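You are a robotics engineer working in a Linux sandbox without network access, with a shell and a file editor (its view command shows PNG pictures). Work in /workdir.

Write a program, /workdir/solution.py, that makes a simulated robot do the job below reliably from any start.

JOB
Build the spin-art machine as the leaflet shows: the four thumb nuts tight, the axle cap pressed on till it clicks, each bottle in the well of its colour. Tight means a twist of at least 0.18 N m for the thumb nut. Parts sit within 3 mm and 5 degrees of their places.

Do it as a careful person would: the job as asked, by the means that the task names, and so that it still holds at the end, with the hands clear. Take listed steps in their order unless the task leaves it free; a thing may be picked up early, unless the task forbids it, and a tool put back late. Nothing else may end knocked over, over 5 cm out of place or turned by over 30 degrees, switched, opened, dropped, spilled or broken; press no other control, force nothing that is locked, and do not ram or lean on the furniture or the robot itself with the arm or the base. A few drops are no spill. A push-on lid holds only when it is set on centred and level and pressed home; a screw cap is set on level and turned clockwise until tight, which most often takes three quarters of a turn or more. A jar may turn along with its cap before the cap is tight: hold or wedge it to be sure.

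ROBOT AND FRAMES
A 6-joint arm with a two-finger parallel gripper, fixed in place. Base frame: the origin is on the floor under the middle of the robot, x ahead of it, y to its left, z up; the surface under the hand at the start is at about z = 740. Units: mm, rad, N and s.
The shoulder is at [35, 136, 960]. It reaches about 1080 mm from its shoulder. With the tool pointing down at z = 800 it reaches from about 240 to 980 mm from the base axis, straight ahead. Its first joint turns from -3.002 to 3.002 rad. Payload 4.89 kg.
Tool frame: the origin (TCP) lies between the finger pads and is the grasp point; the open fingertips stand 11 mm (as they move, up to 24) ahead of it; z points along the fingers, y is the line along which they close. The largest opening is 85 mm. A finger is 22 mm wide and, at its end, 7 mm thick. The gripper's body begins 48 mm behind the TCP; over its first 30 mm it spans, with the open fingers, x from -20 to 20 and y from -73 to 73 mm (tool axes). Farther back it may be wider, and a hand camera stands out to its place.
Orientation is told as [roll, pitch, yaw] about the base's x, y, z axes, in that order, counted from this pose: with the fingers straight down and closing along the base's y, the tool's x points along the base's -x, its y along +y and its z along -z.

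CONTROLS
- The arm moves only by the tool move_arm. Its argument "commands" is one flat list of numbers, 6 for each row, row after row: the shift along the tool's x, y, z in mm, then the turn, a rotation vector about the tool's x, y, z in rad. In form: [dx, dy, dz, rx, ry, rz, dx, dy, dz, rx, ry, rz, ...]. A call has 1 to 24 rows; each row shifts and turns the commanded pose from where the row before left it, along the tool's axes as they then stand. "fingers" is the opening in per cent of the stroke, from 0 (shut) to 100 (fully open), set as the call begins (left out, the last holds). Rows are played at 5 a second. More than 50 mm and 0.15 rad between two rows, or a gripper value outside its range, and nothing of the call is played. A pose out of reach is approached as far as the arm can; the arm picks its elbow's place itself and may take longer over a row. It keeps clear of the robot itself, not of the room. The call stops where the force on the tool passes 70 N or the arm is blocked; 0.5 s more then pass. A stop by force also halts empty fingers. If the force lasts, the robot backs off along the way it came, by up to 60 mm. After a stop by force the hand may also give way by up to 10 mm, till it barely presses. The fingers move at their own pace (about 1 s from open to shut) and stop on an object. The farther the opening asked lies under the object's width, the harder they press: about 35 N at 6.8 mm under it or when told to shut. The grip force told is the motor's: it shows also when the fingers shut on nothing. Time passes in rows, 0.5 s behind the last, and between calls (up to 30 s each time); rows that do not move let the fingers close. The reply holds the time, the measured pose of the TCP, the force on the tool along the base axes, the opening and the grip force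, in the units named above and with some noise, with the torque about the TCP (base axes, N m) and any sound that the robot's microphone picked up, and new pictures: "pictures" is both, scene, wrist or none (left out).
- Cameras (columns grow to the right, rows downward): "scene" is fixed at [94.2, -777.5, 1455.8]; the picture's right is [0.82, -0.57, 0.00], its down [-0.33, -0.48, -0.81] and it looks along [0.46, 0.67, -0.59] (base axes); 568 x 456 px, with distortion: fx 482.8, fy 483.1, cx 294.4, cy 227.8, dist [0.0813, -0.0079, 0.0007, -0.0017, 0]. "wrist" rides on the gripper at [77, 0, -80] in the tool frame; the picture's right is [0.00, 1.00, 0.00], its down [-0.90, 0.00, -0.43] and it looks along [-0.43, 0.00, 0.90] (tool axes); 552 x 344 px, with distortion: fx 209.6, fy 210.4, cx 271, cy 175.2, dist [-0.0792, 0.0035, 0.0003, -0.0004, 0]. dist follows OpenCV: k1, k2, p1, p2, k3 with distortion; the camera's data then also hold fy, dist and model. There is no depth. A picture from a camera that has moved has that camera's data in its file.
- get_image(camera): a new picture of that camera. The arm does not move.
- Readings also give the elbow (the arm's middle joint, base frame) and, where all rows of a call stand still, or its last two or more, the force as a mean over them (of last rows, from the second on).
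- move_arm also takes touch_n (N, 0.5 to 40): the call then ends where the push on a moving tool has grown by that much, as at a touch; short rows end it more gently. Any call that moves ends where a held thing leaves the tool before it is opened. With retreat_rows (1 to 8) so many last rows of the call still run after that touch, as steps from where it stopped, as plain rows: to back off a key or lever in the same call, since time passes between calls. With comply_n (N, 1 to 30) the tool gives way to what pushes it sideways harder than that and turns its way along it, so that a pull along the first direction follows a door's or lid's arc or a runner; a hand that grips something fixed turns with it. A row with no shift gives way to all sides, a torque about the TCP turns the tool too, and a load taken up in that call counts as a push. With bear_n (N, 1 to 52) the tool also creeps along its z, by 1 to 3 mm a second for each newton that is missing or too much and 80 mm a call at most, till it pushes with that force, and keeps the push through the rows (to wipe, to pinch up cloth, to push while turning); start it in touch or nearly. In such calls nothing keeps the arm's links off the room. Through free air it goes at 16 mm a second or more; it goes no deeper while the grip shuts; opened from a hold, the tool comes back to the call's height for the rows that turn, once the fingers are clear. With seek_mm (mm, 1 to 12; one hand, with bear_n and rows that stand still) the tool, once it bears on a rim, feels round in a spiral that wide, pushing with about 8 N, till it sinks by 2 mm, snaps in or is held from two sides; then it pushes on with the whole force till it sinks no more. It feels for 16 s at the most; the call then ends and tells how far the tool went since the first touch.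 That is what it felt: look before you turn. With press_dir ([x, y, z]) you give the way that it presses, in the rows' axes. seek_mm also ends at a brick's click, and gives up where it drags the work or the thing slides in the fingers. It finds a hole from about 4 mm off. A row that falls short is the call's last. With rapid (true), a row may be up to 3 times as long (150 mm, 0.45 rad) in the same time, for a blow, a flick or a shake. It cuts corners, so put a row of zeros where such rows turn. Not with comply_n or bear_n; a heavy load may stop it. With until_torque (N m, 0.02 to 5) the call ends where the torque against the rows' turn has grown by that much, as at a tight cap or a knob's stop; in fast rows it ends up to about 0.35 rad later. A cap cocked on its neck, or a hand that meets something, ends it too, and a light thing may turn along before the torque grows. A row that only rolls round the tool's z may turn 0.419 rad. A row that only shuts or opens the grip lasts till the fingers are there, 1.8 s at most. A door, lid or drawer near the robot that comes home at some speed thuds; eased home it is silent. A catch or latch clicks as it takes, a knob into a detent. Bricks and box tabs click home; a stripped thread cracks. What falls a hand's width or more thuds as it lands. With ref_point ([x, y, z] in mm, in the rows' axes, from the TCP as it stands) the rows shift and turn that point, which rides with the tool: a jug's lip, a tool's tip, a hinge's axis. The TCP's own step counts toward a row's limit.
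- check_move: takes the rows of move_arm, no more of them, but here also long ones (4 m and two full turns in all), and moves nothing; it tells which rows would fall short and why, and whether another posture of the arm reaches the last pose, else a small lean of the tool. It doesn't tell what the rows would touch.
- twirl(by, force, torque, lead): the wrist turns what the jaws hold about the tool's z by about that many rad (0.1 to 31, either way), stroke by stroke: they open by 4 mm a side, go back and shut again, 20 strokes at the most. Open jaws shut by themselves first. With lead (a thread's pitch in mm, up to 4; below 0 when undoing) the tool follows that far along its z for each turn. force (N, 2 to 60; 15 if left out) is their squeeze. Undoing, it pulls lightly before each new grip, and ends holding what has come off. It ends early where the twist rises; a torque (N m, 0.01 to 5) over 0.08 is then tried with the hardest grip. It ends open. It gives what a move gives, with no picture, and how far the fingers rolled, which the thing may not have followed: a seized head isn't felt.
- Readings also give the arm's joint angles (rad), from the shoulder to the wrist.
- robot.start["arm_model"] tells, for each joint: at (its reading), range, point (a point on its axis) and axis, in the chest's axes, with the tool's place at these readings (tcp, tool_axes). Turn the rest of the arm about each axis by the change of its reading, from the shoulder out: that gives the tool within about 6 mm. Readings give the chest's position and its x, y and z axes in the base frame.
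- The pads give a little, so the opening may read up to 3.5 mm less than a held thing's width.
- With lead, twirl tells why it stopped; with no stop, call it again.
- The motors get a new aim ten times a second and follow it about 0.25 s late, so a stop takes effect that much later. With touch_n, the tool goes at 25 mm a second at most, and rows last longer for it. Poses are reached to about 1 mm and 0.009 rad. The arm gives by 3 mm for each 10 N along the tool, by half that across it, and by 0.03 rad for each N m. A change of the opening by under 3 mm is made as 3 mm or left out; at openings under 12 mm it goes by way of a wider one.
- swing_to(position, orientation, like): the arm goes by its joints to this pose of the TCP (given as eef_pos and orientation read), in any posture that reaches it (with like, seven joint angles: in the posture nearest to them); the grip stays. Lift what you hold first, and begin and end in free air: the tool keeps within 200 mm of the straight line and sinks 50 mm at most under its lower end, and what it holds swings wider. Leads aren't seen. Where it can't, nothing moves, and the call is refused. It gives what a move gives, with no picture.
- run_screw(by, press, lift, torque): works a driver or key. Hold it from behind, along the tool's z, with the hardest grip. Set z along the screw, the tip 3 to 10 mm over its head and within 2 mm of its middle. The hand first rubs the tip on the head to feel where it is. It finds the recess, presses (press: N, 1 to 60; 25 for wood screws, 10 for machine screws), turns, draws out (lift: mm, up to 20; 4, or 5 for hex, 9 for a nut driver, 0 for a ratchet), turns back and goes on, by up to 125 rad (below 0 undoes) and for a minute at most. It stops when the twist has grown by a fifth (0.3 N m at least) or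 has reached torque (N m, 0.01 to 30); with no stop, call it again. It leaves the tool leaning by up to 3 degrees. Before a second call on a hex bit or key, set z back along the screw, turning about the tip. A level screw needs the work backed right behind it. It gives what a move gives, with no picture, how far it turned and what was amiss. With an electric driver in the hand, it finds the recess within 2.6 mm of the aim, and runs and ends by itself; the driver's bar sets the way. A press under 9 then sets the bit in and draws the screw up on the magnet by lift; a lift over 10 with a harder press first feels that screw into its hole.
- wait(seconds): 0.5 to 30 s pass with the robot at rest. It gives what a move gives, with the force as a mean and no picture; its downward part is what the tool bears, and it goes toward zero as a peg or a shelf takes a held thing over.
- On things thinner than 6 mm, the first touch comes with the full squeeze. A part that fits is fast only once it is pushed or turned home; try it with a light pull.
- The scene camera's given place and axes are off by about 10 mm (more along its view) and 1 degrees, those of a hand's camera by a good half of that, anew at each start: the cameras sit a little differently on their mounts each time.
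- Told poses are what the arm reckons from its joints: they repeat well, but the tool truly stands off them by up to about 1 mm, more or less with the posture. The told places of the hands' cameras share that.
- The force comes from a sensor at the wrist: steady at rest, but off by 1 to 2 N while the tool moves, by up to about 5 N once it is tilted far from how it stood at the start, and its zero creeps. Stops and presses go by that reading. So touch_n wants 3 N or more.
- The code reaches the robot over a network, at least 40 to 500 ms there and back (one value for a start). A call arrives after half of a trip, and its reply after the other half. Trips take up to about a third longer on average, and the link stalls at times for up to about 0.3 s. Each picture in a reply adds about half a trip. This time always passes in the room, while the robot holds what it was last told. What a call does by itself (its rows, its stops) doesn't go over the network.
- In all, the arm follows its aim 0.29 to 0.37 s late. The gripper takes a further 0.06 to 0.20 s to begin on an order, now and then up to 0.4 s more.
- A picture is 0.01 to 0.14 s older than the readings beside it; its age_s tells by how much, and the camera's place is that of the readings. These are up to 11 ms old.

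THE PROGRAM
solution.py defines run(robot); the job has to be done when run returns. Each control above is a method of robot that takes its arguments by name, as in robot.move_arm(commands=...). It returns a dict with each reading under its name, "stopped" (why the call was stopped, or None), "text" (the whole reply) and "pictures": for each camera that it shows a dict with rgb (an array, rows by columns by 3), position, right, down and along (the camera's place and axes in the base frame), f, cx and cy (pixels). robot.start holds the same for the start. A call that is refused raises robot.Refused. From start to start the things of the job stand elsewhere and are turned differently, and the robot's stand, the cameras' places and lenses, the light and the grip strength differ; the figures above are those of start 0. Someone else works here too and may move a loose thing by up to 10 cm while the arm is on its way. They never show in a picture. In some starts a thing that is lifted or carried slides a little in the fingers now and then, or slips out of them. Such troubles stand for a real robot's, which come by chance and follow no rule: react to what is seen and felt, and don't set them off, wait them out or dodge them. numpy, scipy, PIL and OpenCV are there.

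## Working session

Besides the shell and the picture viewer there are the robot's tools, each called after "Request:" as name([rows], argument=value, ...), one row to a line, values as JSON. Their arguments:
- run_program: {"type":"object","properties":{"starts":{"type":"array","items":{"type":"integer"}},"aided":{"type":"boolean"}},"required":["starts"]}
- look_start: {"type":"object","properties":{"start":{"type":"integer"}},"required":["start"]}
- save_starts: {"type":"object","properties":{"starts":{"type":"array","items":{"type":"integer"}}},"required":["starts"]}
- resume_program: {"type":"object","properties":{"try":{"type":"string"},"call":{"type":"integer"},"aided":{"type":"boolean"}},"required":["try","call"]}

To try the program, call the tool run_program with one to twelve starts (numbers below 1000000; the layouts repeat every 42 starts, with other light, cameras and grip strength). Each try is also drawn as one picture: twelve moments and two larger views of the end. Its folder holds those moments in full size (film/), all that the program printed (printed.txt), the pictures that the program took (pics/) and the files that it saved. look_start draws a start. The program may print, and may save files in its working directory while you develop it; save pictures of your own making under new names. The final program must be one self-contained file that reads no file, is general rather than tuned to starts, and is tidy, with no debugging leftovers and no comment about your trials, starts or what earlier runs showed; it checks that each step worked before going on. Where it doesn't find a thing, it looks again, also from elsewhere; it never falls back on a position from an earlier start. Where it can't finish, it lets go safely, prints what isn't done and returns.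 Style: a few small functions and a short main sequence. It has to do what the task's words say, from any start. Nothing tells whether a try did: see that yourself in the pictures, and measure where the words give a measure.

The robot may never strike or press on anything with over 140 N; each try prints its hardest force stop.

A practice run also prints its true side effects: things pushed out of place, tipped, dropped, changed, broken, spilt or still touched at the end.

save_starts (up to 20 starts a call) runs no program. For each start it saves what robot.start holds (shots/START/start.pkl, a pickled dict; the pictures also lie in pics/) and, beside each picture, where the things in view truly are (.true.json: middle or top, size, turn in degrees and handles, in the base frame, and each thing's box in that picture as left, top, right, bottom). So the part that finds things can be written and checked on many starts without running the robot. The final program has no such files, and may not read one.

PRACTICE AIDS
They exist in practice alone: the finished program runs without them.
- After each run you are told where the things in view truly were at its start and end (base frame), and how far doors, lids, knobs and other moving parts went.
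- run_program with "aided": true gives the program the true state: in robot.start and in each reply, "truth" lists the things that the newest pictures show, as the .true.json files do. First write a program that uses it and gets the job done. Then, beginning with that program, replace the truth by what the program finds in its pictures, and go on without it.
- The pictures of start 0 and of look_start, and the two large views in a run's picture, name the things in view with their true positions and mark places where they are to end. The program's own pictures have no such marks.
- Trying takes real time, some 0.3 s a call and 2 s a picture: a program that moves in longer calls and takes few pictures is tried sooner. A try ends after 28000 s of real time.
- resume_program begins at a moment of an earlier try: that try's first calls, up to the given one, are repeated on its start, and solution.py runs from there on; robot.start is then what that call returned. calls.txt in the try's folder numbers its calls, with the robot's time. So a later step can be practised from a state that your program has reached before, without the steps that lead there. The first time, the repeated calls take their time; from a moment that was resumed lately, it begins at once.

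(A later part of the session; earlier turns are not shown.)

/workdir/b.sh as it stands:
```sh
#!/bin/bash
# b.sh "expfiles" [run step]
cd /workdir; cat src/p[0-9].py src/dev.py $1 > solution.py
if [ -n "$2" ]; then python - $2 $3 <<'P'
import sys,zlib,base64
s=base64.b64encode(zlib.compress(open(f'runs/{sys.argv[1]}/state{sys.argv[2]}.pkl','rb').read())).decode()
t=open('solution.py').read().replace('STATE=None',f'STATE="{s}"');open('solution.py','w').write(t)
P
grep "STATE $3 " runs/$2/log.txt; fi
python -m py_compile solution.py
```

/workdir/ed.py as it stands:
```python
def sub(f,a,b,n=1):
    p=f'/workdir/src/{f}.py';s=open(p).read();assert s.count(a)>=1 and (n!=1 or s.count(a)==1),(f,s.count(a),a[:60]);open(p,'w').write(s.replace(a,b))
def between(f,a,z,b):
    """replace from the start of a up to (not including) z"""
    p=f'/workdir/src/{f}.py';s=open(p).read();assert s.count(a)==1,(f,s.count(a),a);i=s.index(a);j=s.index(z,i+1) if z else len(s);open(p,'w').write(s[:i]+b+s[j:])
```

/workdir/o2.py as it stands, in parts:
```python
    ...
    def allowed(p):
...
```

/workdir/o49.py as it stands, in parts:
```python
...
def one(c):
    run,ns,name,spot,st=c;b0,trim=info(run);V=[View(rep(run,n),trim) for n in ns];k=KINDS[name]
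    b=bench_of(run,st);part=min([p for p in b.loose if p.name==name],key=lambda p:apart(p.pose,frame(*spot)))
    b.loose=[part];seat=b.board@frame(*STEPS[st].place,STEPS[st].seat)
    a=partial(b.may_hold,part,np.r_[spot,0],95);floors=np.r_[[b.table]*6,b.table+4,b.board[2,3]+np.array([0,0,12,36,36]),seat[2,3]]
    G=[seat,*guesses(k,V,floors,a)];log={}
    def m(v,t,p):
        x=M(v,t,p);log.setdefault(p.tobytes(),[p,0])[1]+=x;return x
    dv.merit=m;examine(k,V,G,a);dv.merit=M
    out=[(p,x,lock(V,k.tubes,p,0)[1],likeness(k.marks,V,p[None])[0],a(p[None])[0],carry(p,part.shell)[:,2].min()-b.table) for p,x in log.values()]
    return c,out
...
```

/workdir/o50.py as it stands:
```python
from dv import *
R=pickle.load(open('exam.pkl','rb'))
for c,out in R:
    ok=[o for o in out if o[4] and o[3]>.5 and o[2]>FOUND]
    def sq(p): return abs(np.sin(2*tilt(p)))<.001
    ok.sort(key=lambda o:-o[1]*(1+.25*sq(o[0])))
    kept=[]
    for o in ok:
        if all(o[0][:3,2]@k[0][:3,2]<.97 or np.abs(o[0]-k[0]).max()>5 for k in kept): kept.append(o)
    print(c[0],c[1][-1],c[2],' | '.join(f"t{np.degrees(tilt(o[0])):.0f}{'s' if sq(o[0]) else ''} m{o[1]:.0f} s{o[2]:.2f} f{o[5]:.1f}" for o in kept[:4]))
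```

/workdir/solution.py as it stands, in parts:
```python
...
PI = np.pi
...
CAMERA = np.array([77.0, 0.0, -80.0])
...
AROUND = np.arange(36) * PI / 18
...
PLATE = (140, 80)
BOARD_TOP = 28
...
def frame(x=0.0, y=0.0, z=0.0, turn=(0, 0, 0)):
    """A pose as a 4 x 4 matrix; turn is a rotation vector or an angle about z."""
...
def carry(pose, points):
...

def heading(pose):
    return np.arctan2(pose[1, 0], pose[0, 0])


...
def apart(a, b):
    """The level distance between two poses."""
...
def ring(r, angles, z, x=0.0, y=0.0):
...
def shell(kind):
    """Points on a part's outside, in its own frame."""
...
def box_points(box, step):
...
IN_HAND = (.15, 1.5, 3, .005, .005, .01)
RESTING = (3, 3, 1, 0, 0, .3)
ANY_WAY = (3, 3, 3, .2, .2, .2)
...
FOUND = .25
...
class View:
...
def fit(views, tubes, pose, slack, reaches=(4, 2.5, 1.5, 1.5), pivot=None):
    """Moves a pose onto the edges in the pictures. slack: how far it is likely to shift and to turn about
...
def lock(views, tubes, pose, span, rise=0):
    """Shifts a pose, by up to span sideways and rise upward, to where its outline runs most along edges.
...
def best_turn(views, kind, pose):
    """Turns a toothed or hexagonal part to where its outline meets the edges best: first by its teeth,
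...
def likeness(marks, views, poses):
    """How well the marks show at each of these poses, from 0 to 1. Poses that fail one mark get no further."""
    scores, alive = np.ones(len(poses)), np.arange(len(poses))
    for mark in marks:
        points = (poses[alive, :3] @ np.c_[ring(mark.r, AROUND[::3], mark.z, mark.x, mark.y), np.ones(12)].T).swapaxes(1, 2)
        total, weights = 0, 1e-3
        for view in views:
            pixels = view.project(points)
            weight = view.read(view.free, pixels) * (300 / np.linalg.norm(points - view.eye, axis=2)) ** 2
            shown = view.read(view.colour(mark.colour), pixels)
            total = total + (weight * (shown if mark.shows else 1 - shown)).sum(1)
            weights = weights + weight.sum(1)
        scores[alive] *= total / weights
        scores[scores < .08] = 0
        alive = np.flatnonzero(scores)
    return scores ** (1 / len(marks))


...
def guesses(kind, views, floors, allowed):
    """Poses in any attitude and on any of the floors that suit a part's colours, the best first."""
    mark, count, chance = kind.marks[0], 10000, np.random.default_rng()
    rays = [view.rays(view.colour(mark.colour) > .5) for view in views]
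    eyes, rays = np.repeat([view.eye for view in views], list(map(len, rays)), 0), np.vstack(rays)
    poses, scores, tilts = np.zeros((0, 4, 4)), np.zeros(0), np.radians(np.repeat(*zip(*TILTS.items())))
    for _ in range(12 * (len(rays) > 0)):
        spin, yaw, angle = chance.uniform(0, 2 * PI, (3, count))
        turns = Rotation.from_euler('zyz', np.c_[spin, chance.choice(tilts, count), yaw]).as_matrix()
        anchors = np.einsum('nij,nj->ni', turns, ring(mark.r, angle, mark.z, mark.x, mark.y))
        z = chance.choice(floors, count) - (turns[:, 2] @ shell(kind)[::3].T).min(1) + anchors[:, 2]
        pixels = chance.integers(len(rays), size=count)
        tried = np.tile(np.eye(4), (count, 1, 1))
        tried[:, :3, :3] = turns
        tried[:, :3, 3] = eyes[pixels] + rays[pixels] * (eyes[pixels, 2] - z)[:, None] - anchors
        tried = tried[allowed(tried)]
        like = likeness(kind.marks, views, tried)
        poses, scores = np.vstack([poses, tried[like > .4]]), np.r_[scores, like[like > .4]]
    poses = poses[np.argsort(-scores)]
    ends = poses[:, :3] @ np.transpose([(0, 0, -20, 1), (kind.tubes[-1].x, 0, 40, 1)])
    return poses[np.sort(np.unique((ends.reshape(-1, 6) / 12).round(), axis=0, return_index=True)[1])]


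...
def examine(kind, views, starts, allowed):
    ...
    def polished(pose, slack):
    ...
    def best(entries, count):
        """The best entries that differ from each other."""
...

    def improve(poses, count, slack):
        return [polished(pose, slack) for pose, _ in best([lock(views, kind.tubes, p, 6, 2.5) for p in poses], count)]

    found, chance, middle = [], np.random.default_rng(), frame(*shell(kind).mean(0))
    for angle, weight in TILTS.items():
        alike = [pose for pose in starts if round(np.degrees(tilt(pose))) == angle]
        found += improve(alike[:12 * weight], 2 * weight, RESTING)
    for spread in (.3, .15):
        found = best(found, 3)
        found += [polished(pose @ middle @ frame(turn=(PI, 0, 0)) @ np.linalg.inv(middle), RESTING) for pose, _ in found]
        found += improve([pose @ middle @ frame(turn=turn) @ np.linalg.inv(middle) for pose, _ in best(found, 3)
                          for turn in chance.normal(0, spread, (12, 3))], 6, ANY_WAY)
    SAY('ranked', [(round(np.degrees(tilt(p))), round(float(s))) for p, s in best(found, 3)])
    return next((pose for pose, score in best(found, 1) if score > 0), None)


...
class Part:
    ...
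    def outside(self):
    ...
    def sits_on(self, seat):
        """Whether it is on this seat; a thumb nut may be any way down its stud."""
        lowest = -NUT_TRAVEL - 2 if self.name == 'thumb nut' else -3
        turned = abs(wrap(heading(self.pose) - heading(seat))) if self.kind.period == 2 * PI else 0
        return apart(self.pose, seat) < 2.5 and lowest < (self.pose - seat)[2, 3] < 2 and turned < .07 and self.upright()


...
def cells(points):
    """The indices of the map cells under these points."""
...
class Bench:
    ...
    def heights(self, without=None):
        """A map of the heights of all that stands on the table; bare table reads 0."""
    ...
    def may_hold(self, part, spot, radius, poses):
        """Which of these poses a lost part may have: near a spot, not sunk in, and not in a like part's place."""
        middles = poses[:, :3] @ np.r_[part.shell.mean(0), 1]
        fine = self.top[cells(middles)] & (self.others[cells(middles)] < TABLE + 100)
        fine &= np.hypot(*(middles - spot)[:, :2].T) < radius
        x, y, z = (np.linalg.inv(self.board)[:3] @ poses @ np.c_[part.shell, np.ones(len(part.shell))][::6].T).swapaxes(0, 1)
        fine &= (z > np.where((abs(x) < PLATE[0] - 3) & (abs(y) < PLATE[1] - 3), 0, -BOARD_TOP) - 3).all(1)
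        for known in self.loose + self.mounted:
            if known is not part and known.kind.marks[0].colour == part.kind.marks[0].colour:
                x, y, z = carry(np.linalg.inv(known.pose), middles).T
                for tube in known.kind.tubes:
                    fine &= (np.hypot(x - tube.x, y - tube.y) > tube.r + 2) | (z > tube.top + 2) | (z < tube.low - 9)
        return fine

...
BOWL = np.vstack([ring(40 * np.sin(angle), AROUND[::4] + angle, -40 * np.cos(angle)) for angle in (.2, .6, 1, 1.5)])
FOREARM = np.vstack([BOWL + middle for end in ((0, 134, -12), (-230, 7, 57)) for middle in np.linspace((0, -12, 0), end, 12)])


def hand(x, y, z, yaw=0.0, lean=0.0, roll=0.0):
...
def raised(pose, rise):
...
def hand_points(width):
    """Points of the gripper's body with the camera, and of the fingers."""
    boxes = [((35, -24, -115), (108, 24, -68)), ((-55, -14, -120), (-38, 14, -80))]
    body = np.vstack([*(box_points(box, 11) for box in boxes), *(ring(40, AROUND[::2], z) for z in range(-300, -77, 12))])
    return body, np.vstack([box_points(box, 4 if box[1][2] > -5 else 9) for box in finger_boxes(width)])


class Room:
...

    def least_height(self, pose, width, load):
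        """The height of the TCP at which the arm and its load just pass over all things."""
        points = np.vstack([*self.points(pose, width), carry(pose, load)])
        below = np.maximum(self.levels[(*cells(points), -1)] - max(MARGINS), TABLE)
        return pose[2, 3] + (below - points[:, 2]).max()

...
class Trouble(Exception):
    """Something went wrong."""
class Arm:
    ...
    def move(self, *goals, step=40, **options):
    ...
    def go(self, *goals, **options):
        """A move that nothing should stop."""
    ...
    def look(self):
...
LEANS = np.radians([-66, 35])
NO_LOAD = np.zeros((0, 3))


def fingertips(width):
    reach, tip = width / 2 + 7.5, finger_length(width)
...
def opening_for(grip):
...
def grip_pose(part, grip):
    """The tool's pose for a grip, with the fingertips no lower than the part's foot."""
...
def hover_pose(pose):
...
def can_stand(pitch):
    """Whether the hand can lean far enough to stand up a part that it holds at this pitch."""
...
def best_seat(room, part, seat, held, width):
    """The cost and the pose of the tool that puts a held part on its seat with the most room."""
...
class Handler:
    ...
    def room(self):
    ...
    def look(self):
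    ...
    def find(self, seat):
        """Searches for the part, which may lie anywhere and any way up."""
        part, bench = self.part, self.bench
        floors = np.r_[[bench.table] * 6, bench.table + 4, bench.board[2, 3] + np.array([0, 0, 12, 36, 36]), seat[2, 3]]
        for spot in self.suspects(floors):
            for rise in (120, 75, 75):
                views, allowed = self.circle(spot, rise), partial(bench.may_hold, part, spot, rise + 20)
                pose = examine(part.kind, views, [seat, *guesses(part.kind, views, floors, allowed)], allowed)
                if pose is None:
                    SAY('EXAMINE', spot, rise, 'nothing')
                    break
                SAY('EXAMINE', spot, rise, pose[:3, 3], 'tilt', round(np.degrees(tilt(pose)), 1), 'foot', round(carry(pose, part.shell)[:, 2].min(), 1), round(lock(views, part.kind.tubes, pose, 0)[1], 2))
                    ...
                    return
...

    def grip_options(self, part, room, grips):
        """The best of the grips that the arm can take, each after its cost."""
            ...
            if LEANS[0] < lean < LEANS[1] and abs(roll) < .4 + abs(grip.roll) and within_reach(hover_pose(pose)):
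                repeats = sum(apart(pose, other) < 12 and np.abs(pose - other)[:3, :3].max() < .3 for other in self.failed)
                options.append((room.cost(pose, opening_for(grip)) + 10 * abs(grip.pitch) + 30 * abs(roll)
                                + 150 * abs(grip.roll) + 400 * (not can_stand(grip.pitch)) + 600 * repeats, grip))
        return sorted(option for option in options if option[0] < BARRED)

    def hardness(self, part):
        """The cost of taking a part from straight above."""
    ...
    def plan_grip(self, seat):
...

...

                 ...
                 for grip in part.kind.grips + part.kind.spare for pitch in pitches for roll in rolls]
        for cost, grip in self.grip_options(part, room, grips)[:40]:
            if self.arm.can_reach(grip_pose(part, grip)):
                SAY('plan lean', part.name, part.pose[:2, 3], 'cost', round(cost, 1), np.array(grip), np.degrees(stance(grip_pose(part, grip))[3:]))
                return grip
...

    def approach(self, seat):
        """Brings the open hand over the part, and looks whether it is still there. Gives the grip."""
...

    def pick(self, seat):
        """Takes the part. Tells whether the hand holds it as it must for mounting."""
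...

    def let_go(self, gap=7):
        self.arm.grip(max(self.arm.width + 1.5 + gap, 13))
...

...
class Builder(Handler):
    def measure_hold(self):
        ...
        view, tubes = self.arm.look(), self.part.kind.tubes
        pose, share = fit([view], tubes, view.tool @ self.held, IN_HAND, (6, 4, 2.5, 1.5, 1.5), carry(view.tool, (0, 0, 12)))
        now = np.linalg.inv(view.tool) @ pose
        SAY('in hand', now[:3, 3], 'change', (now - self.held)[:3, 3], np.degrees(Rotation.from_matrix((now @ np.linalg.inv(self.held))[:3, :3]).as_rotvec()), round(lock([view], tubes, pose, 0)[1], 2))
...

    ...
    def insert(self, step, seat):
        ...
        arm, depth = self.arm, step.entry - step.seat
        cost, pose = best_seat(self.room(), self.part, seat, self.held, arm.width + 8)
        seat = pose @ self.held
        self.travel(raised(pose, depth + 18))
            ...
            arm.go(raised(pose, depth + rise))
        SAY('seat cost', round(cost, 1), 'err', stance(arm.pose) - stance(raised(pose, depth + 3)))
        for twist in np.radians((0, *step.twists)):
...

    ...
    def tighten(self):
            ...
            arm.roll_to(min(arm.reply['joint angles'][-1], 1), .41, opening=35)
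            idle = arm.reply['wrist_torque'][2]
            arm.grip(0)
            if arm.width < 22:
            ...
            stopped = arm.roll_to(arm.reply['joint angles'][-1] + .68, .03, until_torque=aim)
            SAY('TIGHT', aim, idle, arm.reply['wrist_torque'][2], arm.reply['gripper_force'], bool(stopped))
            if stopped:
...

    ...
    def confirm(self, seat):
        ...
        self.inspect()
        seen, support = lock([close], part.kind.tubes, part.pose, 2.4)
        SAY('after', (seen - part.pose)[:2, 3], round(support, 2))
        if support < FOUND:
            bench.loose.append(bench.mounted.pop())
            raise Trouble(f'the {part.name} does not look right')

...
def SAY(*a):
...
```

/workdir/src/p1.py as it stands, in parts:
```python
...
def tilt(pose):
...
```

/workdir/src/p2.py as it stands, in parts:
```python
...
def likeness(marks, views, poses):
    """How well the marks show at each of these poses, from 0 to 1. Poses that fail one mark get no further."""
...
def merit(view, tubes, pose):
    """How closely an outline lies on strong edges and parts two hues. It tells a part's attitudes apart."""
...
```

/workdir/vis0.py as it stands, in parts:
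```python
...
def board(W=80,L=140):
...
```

View /workdir/v/a.png

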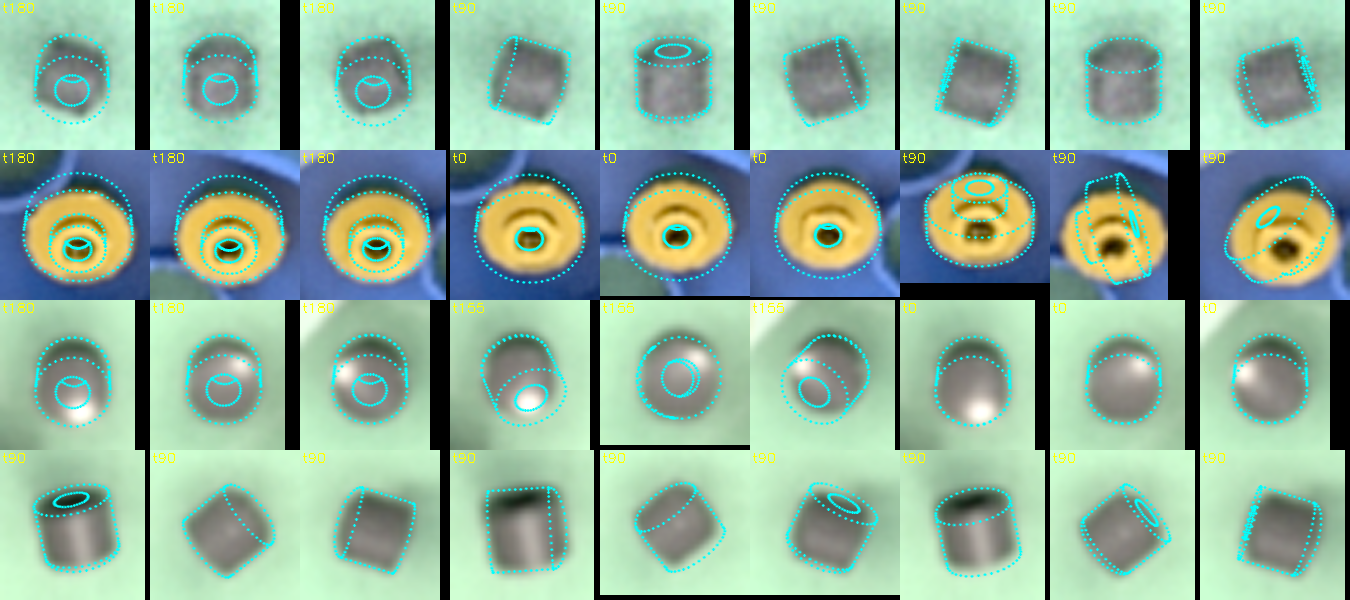

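```bash
cd /workdir; cp -r src src_old5; cat > e.py <<'E'
from ed import *
sub('p3','''        x, y, z = (np.linalg.inv(self.board)[:3] @ poses @ np.c_[part.shell, np.ones(len(part.shell))][::6].T).swapaxes(0, 1)
        fine &= (z > np.where((abs(x) < PLATE[0] - 3) & (abs(y) < PLATE[1] - 3), 0, -BOARD_TOP) - 3).all(1)
''','''        x, y, z = carry_all(np.linalg.inv(self.board) @ poses, part.shell[::6]).transpose(2, 0, 1)
        fine &= (z > np.where((abs(x) < PLATE[0] - 3) & (abs(y) < PLATE[1] - 3), 0, -BOARD_TOP) - 1.8).all(1)
''')
sub('p3','''middles = poses[:, :3] @ np.r_[part.shell.mean(0), 1]''','''middles = carry_all(poses, [part.shell.mean(0)])[:, 0]''')
sub('p1','''def heading(pose):''','''def carry_all(poses, points):
    return (poses[:, :3] @ np.c_[points, np.ones(len(points))].T).swapaxes(1, 2)


def heading(pose):''')
sub('p2','''(poses[alive, :3] @ np.c_[ring(mark.r, AROUND[::3], mark.z, mark.x, mark.y), np.ones(12)].T).swapaxes(1, 2)''','''carry_all(poses[alive], ring(mark.r, AROUND[::3], mark.z, mark.x, mark.y))''')
sub('p2','''poses[:, :3] @ np.transpose([(0, 0, -20, 1), (kind.tubes[-1].x, 0, 40, 1)])''','''carry_all(poses, [(0, 0, -20), (kind.tubes[-1].x, 0, 40)])''')
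sub('p2','''        found += [polished(pose @ middle @ frame(turn=(PI, 0, 0)) @ np.linalg.inv(middle), RESTING) for pose, _ in found]
        found += improve([pose @ middle @ frame(turn=turn) @ np.linalg.inv(middle) for pose, _ in best(found, 3)
                          for turn in chance.normal(0, spread, (12, 3))], 6, ANY_WAY)
''','''        found += [polished(turned(pose, (PI, 0, 0)), RESTING) for pose, _ in found]
        found += improve([turned(pose, turn) for pose, _ in best(found, 3)
                          for turn in chance.normal(0, spread, (12, 3))], 6, ANY_WAY)
''')
sub('p2','''    def improve(poses, count, slack):
        return [polished(pose, slack) for pose, _ in best([lock(views, kind.tubes, p, 6, 2.5) for p in poses], count)]
''','''    def improve(poses, count, slack):
        locked = [lock(views, kind.tubes, pose, 6, 2.5) for pose in poses]
        return [polished(pose, slack) for pose, _ in best(locked, count)]

    def turned(pose, turn):
        return pose @ middle @ frame(turn=turn) @ np.linalg.inv(middle)
''')
sub('p3','''        return apart(self.pose, seat) < 2.5 and lowest < (self.pose - seat)[2, 3] < 2 and turned < .07 and self.upright()
''','''        height = (self.pose - seat)[2, 3]
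        return apart(self.pose, seat) < 2.5 and lowest < height < 2 and turned < .07 and self.upright()
''')
sub('p4','''FOREARM = np.vstack([BOWL + middle for end in ((0, 134, -12), (-230, 7, 57)) for middle in np.linspace((0, -12, 0), end, 12)])
''','''FOREARM = np.vstack([BOWL + middle for end in ((0, 134, -12), (-230, 7, 57))
                     for middle in np.linspace((0, -12, 0), end, 12)])
''')
sub('p4','''    body = np.vstack([*(box_points(box, 11) for box in boxes), *(ring(40, AROUND[::2], z) for z in range(-300, -77, 12))])
''','''    body = np.vstack([box_points(box, 11) for box in boxes] + [ring(40, AROUND[::2], z) for z in range(-300, -77, 12)])
''')
sub('p4','''    def least_height(self''','''    def hides(self, pose, points):
        """The share of the points that things hide from the camera, with the tool at this pose."""
        lines = np.linspace(points, carry(pose, CAMERA), 50)[2:]
        return (self.heights[cells(lines)] > lines[..., 2]).any(0).mean()

    def least_height(self''')
between('p5','''                repeats = sum(''','''        return sorted(option for''','''                repeats = sum(apart(pose, other) < 12 and np.abs(pose - other)[:3, :3].max() < .3
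                              for other in self.failed)
                cost = room.cost(pose, opening_for(grip)) + 60 * room.hides(pose, part.outside()[::7]) + 600 * repeats
                cost += 10 * abs(grip.pitch) + 400 * (not can_stand(grip.pitch)) + 30 * abs(roll) + 150 * abs(grip.roll)
                options.append((cost, grip))
''')
between('p5','''    def pick(self, seat):''','''    def let_go''','''    def look_between(self):
        """Checks the part's pose from between the open fingers, unless something hides it there."""
        part, close = self.part, self.arm.look()
        SAY('hidden', round(self.room().hides(close.tool, part.outside()), 2))
        if self.room().hides(close.tool, part.outside()) > .4:
            return
        if part.upright():
            part.pose = fit([*part.views, close], part.kind.tubes, part.pose, (1, 1, 1.5, 0, 0, .03))[0]
            part.pose = best_turn([close], part.kind, part.pose)
        SAY('close', 'tool', (np.linalg.inv(close.tool) @ part.pose)[:3, 3], round(lock([close], part.kind.tubes, part.pose, 2.4)[1], 2))
        if lock([close], part.kind.tubes, part.pose, 2.4)[1] < .18:
            raise Trouble(f'the {part.name} is not between the fingers')

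    def pick(self, seat):
        """Takes the part. Tells whether the hand holds it as it must for mounting."""
        arm, part = self.arm, self.part
        grip = self.approach(seat)
        pose, upright = grip_pose(part, grip), part.upright()
        self.failed.append(pose)
        over = part.outside()[:, 2].max() + 8 - carry(pose, fingertips(opening_for(grip)))[:, 2].min()
        arm.go(hover_pose(pose), raised(pose, over), step=25)
        if arm.move(pose, step=4, touch_n=5) and arm.pose[2, 3] > pose[2, 3] + 3:
            raise Trouble('something is in the way of the fingers')
        self.look_between()
        held = np.linalg.inv(grip_pose(part, grip._replace(roll=0)) if grip.roll else arm.pose) @ part.pose
        arm.grip(grip.width - 10)
        if abs(arm.width - grip.width) > 3.5 or arm.width < 1.5:
            raise Trouble(f'the {part.name} is not in the fingers')
        self.held, part.views = held, []
        self.failed.pop()
        return upright and grip in part.kind.grips

''')
sub('p5','''        floors = np.r_[[bench.table] * 6, bench.table + 4, bench.board[2, 3] + np.array([0, 0, 12, 36, 36]), seat[2, 3]]
''','''        floors = np.r_[bench.table + np.array(FLOORS), seat[2, 3]]
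''')
sub('p5','''NO_LOAD = np.zeros((0, 3))
''','''NO_LOAD = np.zeros((0, 3))
# The heights over the table at which a fallen part may come to rest; the likelier ones are named more often.
FLOORS = [0] * 6 + [4] + [BOARD_TOP + height for height in (0, 0, 12, 36, 36)]
''')
sub('p5','''        for cost, grip in self.grip_options(part, room, grips)[:40]:''','''        for _, grip in self.grip_options(part, room, grips)[:40]:''')
sub('p5',"""'cost', round(cost, 1), np.array(grip)""","""'cost', round(_, 1), np.array(grip)""")
sub('p6','''        pose, share = fit([view], tubes, view.tool @ self.held, IN_HAND, (6, 4, 2.5, 1.5, 1.5), carry(view.tool, (0, 0, 12)))
''','''        pads = carry(view.tool, (0, 0, 12))
        pose = fit([view], tubes, view.tool @ self.held, IN_HAND, (6, 4, 2.5, 1.5, 1.5), pads)[0]
''')
sub('p6','''        cost, pose = best_seat(self.room(), self.part, seat, self.held, arm.width + 8)
''','''        _, pose = best_seat(self.room(), self.part, seat, self.held, arm.width + 8)
''')
sub('p6',"SAY('seat cost', round(cost, 1)","SAY('seat cost', round(_, 1)")
sub('p6',"""            idle = arm.reply['wrist_torque'][2]
""","")
sub('p6',"aim, idle, arm","aim, arm")
sub('p6','''        seen, support = lock([close], part.kind.tubes, part.pose, 2.4)
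        SAY('after', (seen - part.pose)[:2, 3], round(support, 2))
        if support < FOUND:
''','''        SAY('after', round(lock([close], part.kind.tubes, part.pose, 2.4)[1], 2))
        if lock([close], part.kind.tubes, part.pose, 2.4)[1] < FOUND:
''')
E
python e.py; cat src/p?.py | grep -v '^\s*SAY(' | awk 'length>120{print NR": "$0}'
cat > fin.sh <<'E'
#!/bin/bash
cd /workdir; cat src/p[0-9].py | grep -v '^\s*SAY(' | sed -e :a -e '/^\n*$/{$d;N;ba' -e '}' > solution.py; python -m py_compile solution.py; grep -c SAY solution.py; wc -l solution.py
E
chmod +x fin.sh; cat o32.py; python -m pyflakes --version 2>&1 | head -1
sed -i 's/floors=np.r_.*$/floors=np.r_[b.table+np.array(FLOORS),seat[2,3]]/' o49.py; time python o49.py; python o50.py | cut -c1-110
```

```text
# offline plans for all parts of surveyed benches
from dv import *
from o28 import bench_of,hmap
class A:
    def can_reach(s,p): return True
def why(room,q,w):
    out=[]
    for nm,P in zip(('forearm','body','fingers'),room.points(q,w)):
        d=room.heights[cells(P)]-P[:,2];k=d>0
        if k.any(): i=d.argmax();out.append(f'{nm} n={k.sum()} by {d.max():.0f} at {P[i].round()}')
    return '; '.join(out)
def old_bench(run):
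    s=pickle.load(open(f'runs/{run}/state0.pkl','rb')) if glob.glob(f'runs/{run}/state0.pkl') else {}
    if 'top' in s: return bench_of(run,0)
    board,trim=info(run);ns=sorted(int(f.split('/r')[-1][:-4]) for f in glob.glob(f'runs/{run}/r*.pkl'))
    V=[View(rep(run,n),trim) for n in ns[:10]];V=[v for v in V if abs(v.tool[2,3]-1020)<6][:6]
    b=Bench(board);b.survey(V,[s.name for s in STEPS]);return b
def plans(run):
    b=old_bench(run);H=Builder(A(),b);out=[]
    for step in STEPS:
        seat=H.seat_of(step);H.part=part=min([p for p in b.loose if p.name==step.name],key=lambda p:apart(p.pose,seat)+H.hardness(p))
        if part.pose is NOWHERE: out.append(f'{run} {step.name} NOWHERE')
        else:
          try:
            t=time.time();g=H.plan_grip(seat);q=grip_pose(part,g);room=H.room();c=room.cost(q,opening_for(g))
            if g not in part.kind.grips or c>50:
                home=hand(b.board[0,3]+30,b.board[1,3],935);r2=Room(np.maximum(b.heights(),TABLE+35))
                W=r2.way(home,hover_pose(q),opening_for(g),NO_LOAD,60);worst=max(W,key=lambda p:room.cost(p,opening_for(g))%BARRED)
                out.append(f'{run[4:]} {step.name} {part.pose[:2,3].round()} c={c:.0f} ylr={np.degrees(stance(q)[3:]).round()} s={stretch(q):.0f} {why(room,q,opening_for(g))} way={room.cost(worst,opening_for(g))%BARRED:.0f} {time.time()-t:.0f}s')
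          except Trouble as e: out.append(f'{run} {e} {part.pose[:2,3]}')
        b.loose.remove(part);part.pose=seat;b.mounted.append(part)
    return out
if __name__=='__main__':
    from multiprocessing import Pool
    runs=sys.argv[1:] or ["012_start0","012_start3","013_start8"]+[f"014_start{s}" for s in (1,2,5,6,11)]+[f'016_start{s}' for s in range(12,20)]
    def safe(r):
        try: return plans(r)
        except Exception as e: return [f'{r} EXC {e!r}']
    for o in Pool(2).map(safe,runs): print('\n'.join(o)) if o else 0
python3.13: No module named pyflakes
015_start5 89 thumb nut t180s m1303 s0.51 f-0.2 | t0s m1094 s0.62 f1.0 | t26 m593 s0.56 f-0.6 | t25 m548 s0.64
015_start5 49 thumb nut t90s m617 s0.43 f0.4 | t90s m500 s0.45 f-0.6 | t137 m315 s0.33 f-0.6 | t25 m264 s0.37 
015_start6 47 axle cap t180s m747 s0.56 f1.6 | t90s m698 s0.59 f1.7 | t90s m593 s0.65 f0.7 | t75 m701 s0.59 f-
015_start1 55 spacer t90s m408 s0.64 f0.8 | t90s m406 s0.63 f0.7 | t70 m243 s0.40 f-0.8 | t90s m82 s0.25 f0.6
015_start5 120 spacer t90s m339 s0.57 f1.0 | t90s m297 s0.58 f1.0 | t49 m110 s0.30 f-1.7 | t135 m83 s0.26 f-0.
016_start13 191 spacer t45 m425 s0.29 f14.4 | t0s m213 s0.29 f9.7 | t135 m228 s0.33 f6.7 | t140 m221 s0.27 f10
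016_start13 215 spacer t0s m207 s0.33 f10.8 | t13 m232 s0.47 f0.3 | t180s m181 s0.60 f1.7 | t0s m180 s0.61 f1.
016_start14 163 spacer t165 m118 s0.32 f-0.3 | t16 m116 s0.33 f-0.8 | t16 m112 s0.28 f6.9 | t180s m85 s0.34 f1
016_start14 188 spacer t180s m176 s0.59 f0.3 | t0s m174 s0.59 f0.4 | t0s m146 s0.28 f9.5 | t162 m173 s0.55 f-1
016_start14 219 spacer t180s m168 s0.54 f-0.4 | t0s m162 s0.57 f0.9 | t35 m151 s0.29 f-0.0 | t17 m148 s0.46 f-
016_start17 109 spacer t180s m348 s0.90 f0.8 | t0s m345 s0.90 f0.8 | t0s m344 s0.43 f8.0 | t25 m154 s0.43 f-1.
016_start17 232 thumb nut t0s m1878 s0.80 f1.1 | t180s m767 s0.54 f5.9 | t22 m738 s0.68 f-0.1 | t25 m672 s0.67
016_start17 255 thumb nut t180s m1945 s0.58 f5.4 | t0s m1505 s0.75 f4.9 | t155 m1067 s0.60 f0.7 | t25 m749 s0.
016_start17 280 thumb nut t180s m661 s0.41 f5.7 | t0s m536 s0.48 f5.7 | t21 m608 s0.46 f3.1 | t164 m505 s0.46 
016_start17 301 thumb nut t180s m1179 s0.45 f5.0 | t0s m1092 s0.60 f5.1 | t15 m593 s0.58 f3.5 | t32 m540 s0.58
016_start17 323 thumb nut t0s m1055 s0.58 f4.7 | t180s m727 s0.45 f5.8 | t15 m605 s0.57 f3.2 | t30 m584 s0.53 
028_start32 510 axle cap t0s m484 s0.70 f0.3 | t90s m459 s0.43 f-1.2 | t90s m279 s0.45 f-1.4 | t135 m346 s0.46
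028_start32 517 axle cap t180s m573 s0.52 f-1.7 | t0s m276 s0.75 f1.2 | t90s m244 s0.46 f-0.0 | t90s m166 s0.4
028_start32 535 axle cap t90s m664 s0.63 f0.3 | t90s m591 s0.55 f1.1 | t90s m420 s0.63 f1.3 | t90s m398 s0.63 
028_start32 542 axle cap t90s m639 s0.62 f1.2 | t90s m386 s0.57 f1.0 | t90s m347 s0.71 f1.5 | t90s m336 s0.57 
028_start32 559 axle cap t90s m694 s0.61 f0.5 | t105 m624 s0.59 f0.4 | t81 m608 s0.61 f1.3 | t90s m405 s0.59 f
028_start32 566 axle cap t90s m842 s0.71 f1.4 | t90s m316 s0.60 f1.1 | t105 m345 s0.65 f-0.3 | t75 m331 s0.41 
017_start25 196 thumb nut t0s m5745 s0.75 f1.5 | t180s m3238 s0.60 f2.7 | t25 m2637 s0.80 f-1.2 | t45 m1116 s0
017_start25 203 thumb nut t0s m1946 s0.74 f0.2 | t180s m1325 s0.52 f5.2 | t25 m1047 s0.67 f-0.7 | t45 m966 s0.
017_start25 289 thumb nut t0s m4392 s0.75 f0.6 | t180s m1610 s0.63 f4.3 | t0s m1559 s0.64 f-0.0 | t180s m1494 
017_start25 296 thumb nut t0s m1232 s0.73 f0.5 | t0s m1158 s0.74 f0.2 | t19 m1308 s0.75 f-0.8 | t180s m880 s0.
028_start35 150 spacer t0s m394 s0.46 f7.2 | t0s m307 s0.77 f0.1 | t180s m305 s0.77 f0.1 | t13 m358 s0.55 f-1.
028_start35 157 spacer t0s m351 s0.84 f0.6 | t180s m350 s0.84 f0.6 | t10 m227 s0.63 f-0.8 | t0s m169 s0.34 f8.
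real	3m10.395s
user	6m11.195s
sys	0m0.851s
```

```bash
cd /workdir; sed -i 's/log.setdefault(p.tobytes(),\[p,0\])\[1\]+=x/log.setdefault(p.tobytes(),[p,{}])[1][id(v)]=x/; s/out=\[(p,x,lock/out=[(p,sum(x.values()),lock/' o49.py; python o49.py; python o50.py | cut -c1-125 | sed 's/_start/s/'
```

```text
015s5 89 thumb nut t180s m1025 s0.55 f1.6 | t0s m615 s0.70 f-0.1 | t25 m570 s0.57 f-0.5 | t25 m541 s0.64 f-0.9
015s5 49 thumb nut t90s m609 s0.40 f1.6 | t90s m507 s0.49 f-0.6 | t45 m307 s0.33 f1.3 | t25 m290 s0.33 f-1.7
015s6 47 axle cap t90s m582 s0.65 f0.5 | t105 m504 s0.59 f1.1 | t0s m368 s0.77 f0.9 | t180s m365 s0.56 f1.5
015s1 55 spacer t90s m402 s0.64 f0.7 | t90s m401 s0.64 f0.7 | t70 m158 s0.28 f0.6 | t90s m106 s0.34 f0.4
015s5 120 spacer t90s m331 s0.57 f0.9 | t90s m315 s0.57 f0.9 | t73 m231 s0.36 f-2.1 | t90s m82 s0.34 f1.5
016s13 191 spacer t180s m172 s0.51 f-0.7 | t0s m163 s0.52 f0.7 | t7 m190 s0.54 f5.0 | t174 m183 s0.53 f4.8
016s13 215 spacer t15 m242 s0.45 f0.9 | t180s m193 s0.60 f0.2 | t3 m226 s0.58 f-0.7 | t0s m102 s0.34 f9.4
016s14 163 spacer t16 m121 s0.30 f6.8 | t164 m120 s0.33 f-0.7 | t16 m118 s0.33 f-0.9 | t180s m86 s0.35 f1.0
016s14 188 spacer t180s m177 s0.59 f0.4 | t0s m176 s0.59 f0.4 | t18 m178 s0.55 f-0.7 | t25 m144 s0.52 f3.5
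016s14 219 spacer t0s m166 s0.57 f0.7 | t180s m161 s0.57 f1.0 | t163 m147 s0.45 f-0.6 | t149 m143 s0.31 f-0.7
016s17 109 spacer t0s m346 s0.90 f0.8 | t180s m343 s0.90 f0.8 | t25 m249 s0.42 f-1.3 | t0s m168 s0.43 f7.9
016s17 232 thumb nut t0s m1871 s0.79 f1.1 | t180s m771 s0.53 f5.9 | t45 m681 s0.54 f-1.6 | t25 m679 s0.68 f-0.1
016s17 255 thumb nut t180s m1045 s0.64 f6.1 | t0s m760 s0.75 f4.8 | t15 m750 s0.72 f3.5 | t15 m719 s0.70 f3.6
016s17 280 thumb nut t176 m656 s0.42 f4.7 | t19 m623 s0.49 f3.1 | t162 m503 s0.45 f5.6 | t10 m488 s0.44 f2.9
016s17 301 thumb nut t180s m779 s0.48 f5.9 | t0s m570 s0.58 f5.1 | t15 m587 s0.58 f3.5 | t180s m377 s0.27 f-1.0
016s17 323 thumb nut t180s m730 s0.44 f5.8 | t0s m542 s0.58 f4.7 | t15 m603 s0.57 f3.2 | t180s m383 s0.30 f-0.5
028s32 510 axle cap t0s m491 s0.70 f0.3 | t140 m348 s0.46 f-0.7 | t90s m277 s0.45 f-1.2 | t90s m232 s0.44 f-1.1
028s32 517 axle cap t180s m289 s0.52 f-1.7 | t0s m269 s0.73 f1.2 | t90s m200 s0.47 f1.2 | t90s m143 s0.49 f-0.6
028s32 535 axle cap t101 m527 s0.66 f0.2 | t90s m411 s0.61 f1.6 | t90s m407 s0.63 f0.7 | t75 m428 s0.61 f-0.4
028s32 542 axle cap t90s m351 s0.71 f1.4 | t90s m340 s0.62 f1.2 | t90s m331 s0.56 f2.4 | t70 m390 s0.59 f-0.3
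028s32 559 axle cap t90s m411 s0.59 f1.2 | t95 m481 s0.62 f0.7 | t90s m373 s0.62 f1.9 | t10 m418 s0.78 f0.3
028s32 566 axle cap t91 m432 s0.74 f1.6 | t90s m314 s0.59 f1.1 | t105 m338 s0.64 f-0.3 | t90s m216 s0.54 f2.4
017s25 196 thumb nut t0s m2996 s0.74 f1.2 | t180s m2419 s0.66 f5.8 | t25 m2590 s0.81 f-1.3 | t25 m1531 s0.80 f-0.5
017s25 203 thumb nut t0s m1929 s0.74 f0.2 | t180s m1384 s0.52 f5.2 | t25 m1043 s0.68 f-0.7 | t25 m916 s0.68 f-0.8
017s25 289 thumb nut t0s m2222 s0.75 f0.2 | t180s m1604 s0.62 f4.5 | t0s m1537 s0.64 f-0.0 | t180s m1344 s0.51 f5.1
017s25 296 thumb nut t0s m1243 s0.73 f0.5 | t0s m1163 s0.73 f0.2 | t19 m1300 s0.75 f-0.8 | t180s m861 s0.53 f5.2
028s35 150 spacer t12 m397 s0.63 f-1.1 | t0s m305 s0.77 f0.1 | t180s m300 s0.77 f0.2 | t0s m200 s0.45 f7.3
028s35 157 spacer t0s m350 s0.84 f0.6 | t180s m348 s0.84 f0.6 | t10 m246 s0.62 f-0.7 | t10 m224 s0.63 f-0.8
```

```bash
cd /workdir; cat > e.py <<'E'
from ed import *
between('p2','''        plausible = (allowed''','''    def best(entries''','''        support = lock(views, kind.tubes, pose, 0)[1]
        if support < FOUND or not allowed(pose[None])[0] or likeness(kind.marks, views, pose[None])[0] < .5:
            return pose, 0.0
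        square = abs(np.sin(2 * tilt(pose))) < .001
        return pose, sum(merit(view, kind.tubes, pose) for view in views) * np.sqrt(support) * (1 + .25 * square)

''')
E
python e.py; sed -n 1,60p o41.py | head -40; time python o32.py 017_start20 017_start21 028_start31 028_start34 028_start40 016_start13 016_start14 028_start32
```

```text
# dry run with a kinematic fake robot replaying nothing: only checks planning code paths
from dv import *
from o28 import bench_of
class R:
    Refused=KeyError
    def __init__(s): s.T=hand(680,190,935);s.w=85;s.start=s.rep()
    def rep(s):
        e=Rotation.from_matrix(s.T[:3,:3]*(-1,1,-1)).as_euler('xyz');return {'eef_pos':s.T[:3,3].copy(),'orientation':e,'width':s.w,'text':'','stopped':None,'gripper_force':30}
    def move_arm(s,commands,fingers=None,**k):
        for r in np.reshape(commands,(-1,6)):
            assert np.linalg.norm(r[:3])<50 and (np.linalg.norm(r[3:])<.15),r
            s.T=s.T@frame(*r[:3],r[3:]);s.worst=max(s.worst,(room.cost(s.T,s.w)%BARRED,round(stretch(s.T)),stance(s.T).round(2).tolist()));s.ms=max(s.ms,stretch(s.T))
        return s.rep()
    def check_move(s,commands): assert len(commands)<=144; return {'text':'every row is in reach'}
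LOG.append(1)
for run,st,xy in (('016_start13',6,(975,450)),('016_start14',6,(904,621)),('016_start18',15,(887,94))):
    b=bench_of(run,st);r=R();H=Builder(Arm(r),b);H.part=part=min(b.loose,key=lambda p:apart(p.pose,frame(*xy)));room=H.room();r.worst=(0,);r.ms=0;seat=H.seat_of(STEPS[st])
    g=H.plan_grip(seat);q=grip_pose(part,g);r.w=opening_for(g);H.travel(hover_pose(q));print('to hover',r.worst,r.ms)
    H.arm.go(q);H.held=np.linalg.inv(grip_pose(part,g._replace(roll=0)))@part.pose;r.w=H.arm.width=g.width;r.worst=(0,);H.set_aside(seat);print('aside',r.worst,r.ms,part.pose[:3,3]);H.plan_grip(seat)
    H.look=lambda:print('   look',stance(r.T),round(stretch(r.T)));r.w=85;r.worst=(0,);H.circle(np.r_[xy,756],75);print(r.worst)
start20 spacer [993. 449.] c=194 ylr=[-100.  -10.   34.] s=806  way=1 3s
start20 canvas [942. 546.] c=0 ylr=[-130.  -35.    0.] s=806  way=0 3s
start21 spacer [905. 456.] c=0 ylr=[20. 15. -0.] s=788  way=0 4s
start21 spacer [968. 535.] c=0 ylr=[-140.  -40.    0.] s=804  way=0 3s
start21 canvas [607. 736.] c=0 ylr=[80. 10.  0.] s=769  way=0 4s
start21 crank [852.  94.] c=0 ylr=[-10.  -0.   0.] s=693  way=0 1s
start21 orange bottle [810. 634.] c=0 ylr=[30. 20.  0.] s=791  way=0 3s
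start31 spacer [854. 459.] c=2 ylr=[-50.  15.  -0.] s=799  way=0 4s
start31 spacer [974. 526.] c=0 ylr=[180. -45.  -9.] s=804  way=0 3s
start31 canvas [731. 689.] c=0 ylr=[40. 15. -0.] s=790  way=0 3s
start31 crank [800. 234.] c=0 ylr=[ 9. -0.  0.] s=651  way=0 1s
start34 spacer [985. 447.] c=1 ylr=[170. -45.   0.] s=802  way=0 3s
start34 canvas [845. 696.] c=0 ylr=[-120.  -40.    0.] s=808  way=0 3s
start34 crank [904. 159.] c=0 ylr=[ 1. -0.  0.] s=725  way=0 1s
start40 spacer [992. 415.] c=1 ylr=[-10.  35.  -0.] s=807  way=0 3s
start13 spacer [861. 451.] c=0 ylr=[-100.   -5.    0.] s=797  way=0 4s
start13 spacer [975. 450.] c=8 ylr=[-80.  15.  34.] s=806  way=0 3s
start13 thumb nut [363. -55.] c=0 ylr=[-40.  -5.   0.] s=208  way=0 1s
start13 canvas [845. 641.] c=0 ylr=[30. 30.  0.] s=792  way=0 3s
start14 spacer [904. 621.] c=1251 ylr=[-110.  -30.   34.] s=802 fingers n=1 by 26 at [880. 550. 854.] way=43 3s
start14 crank [720. 297.] c=0 ylr=[14. -0.  0.] s=643  way=0 1s
start14 orange bottle [609. 813.] c=0 ylr=[50. 20.  0.] s=790  way=0 3s
start32 spacer [936. 446.] c=0 ylr=[20. 20.  0.] s=791  way=0 3s
start32 turntable [ 975. -310.] c=0 ylr=[-50.  10.   0.] s=798  way=0 1s
start32 orange bottle [823. 571.] c=0 ylr=[30. 15.  0.] s=781  way=0 3s
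real	0m59.719s
user	1m45.129s
sys	0m0.290s
```

```bash
cd /workdir; ./b.sh "exp/e8.py"
```

```text
(no output)
```

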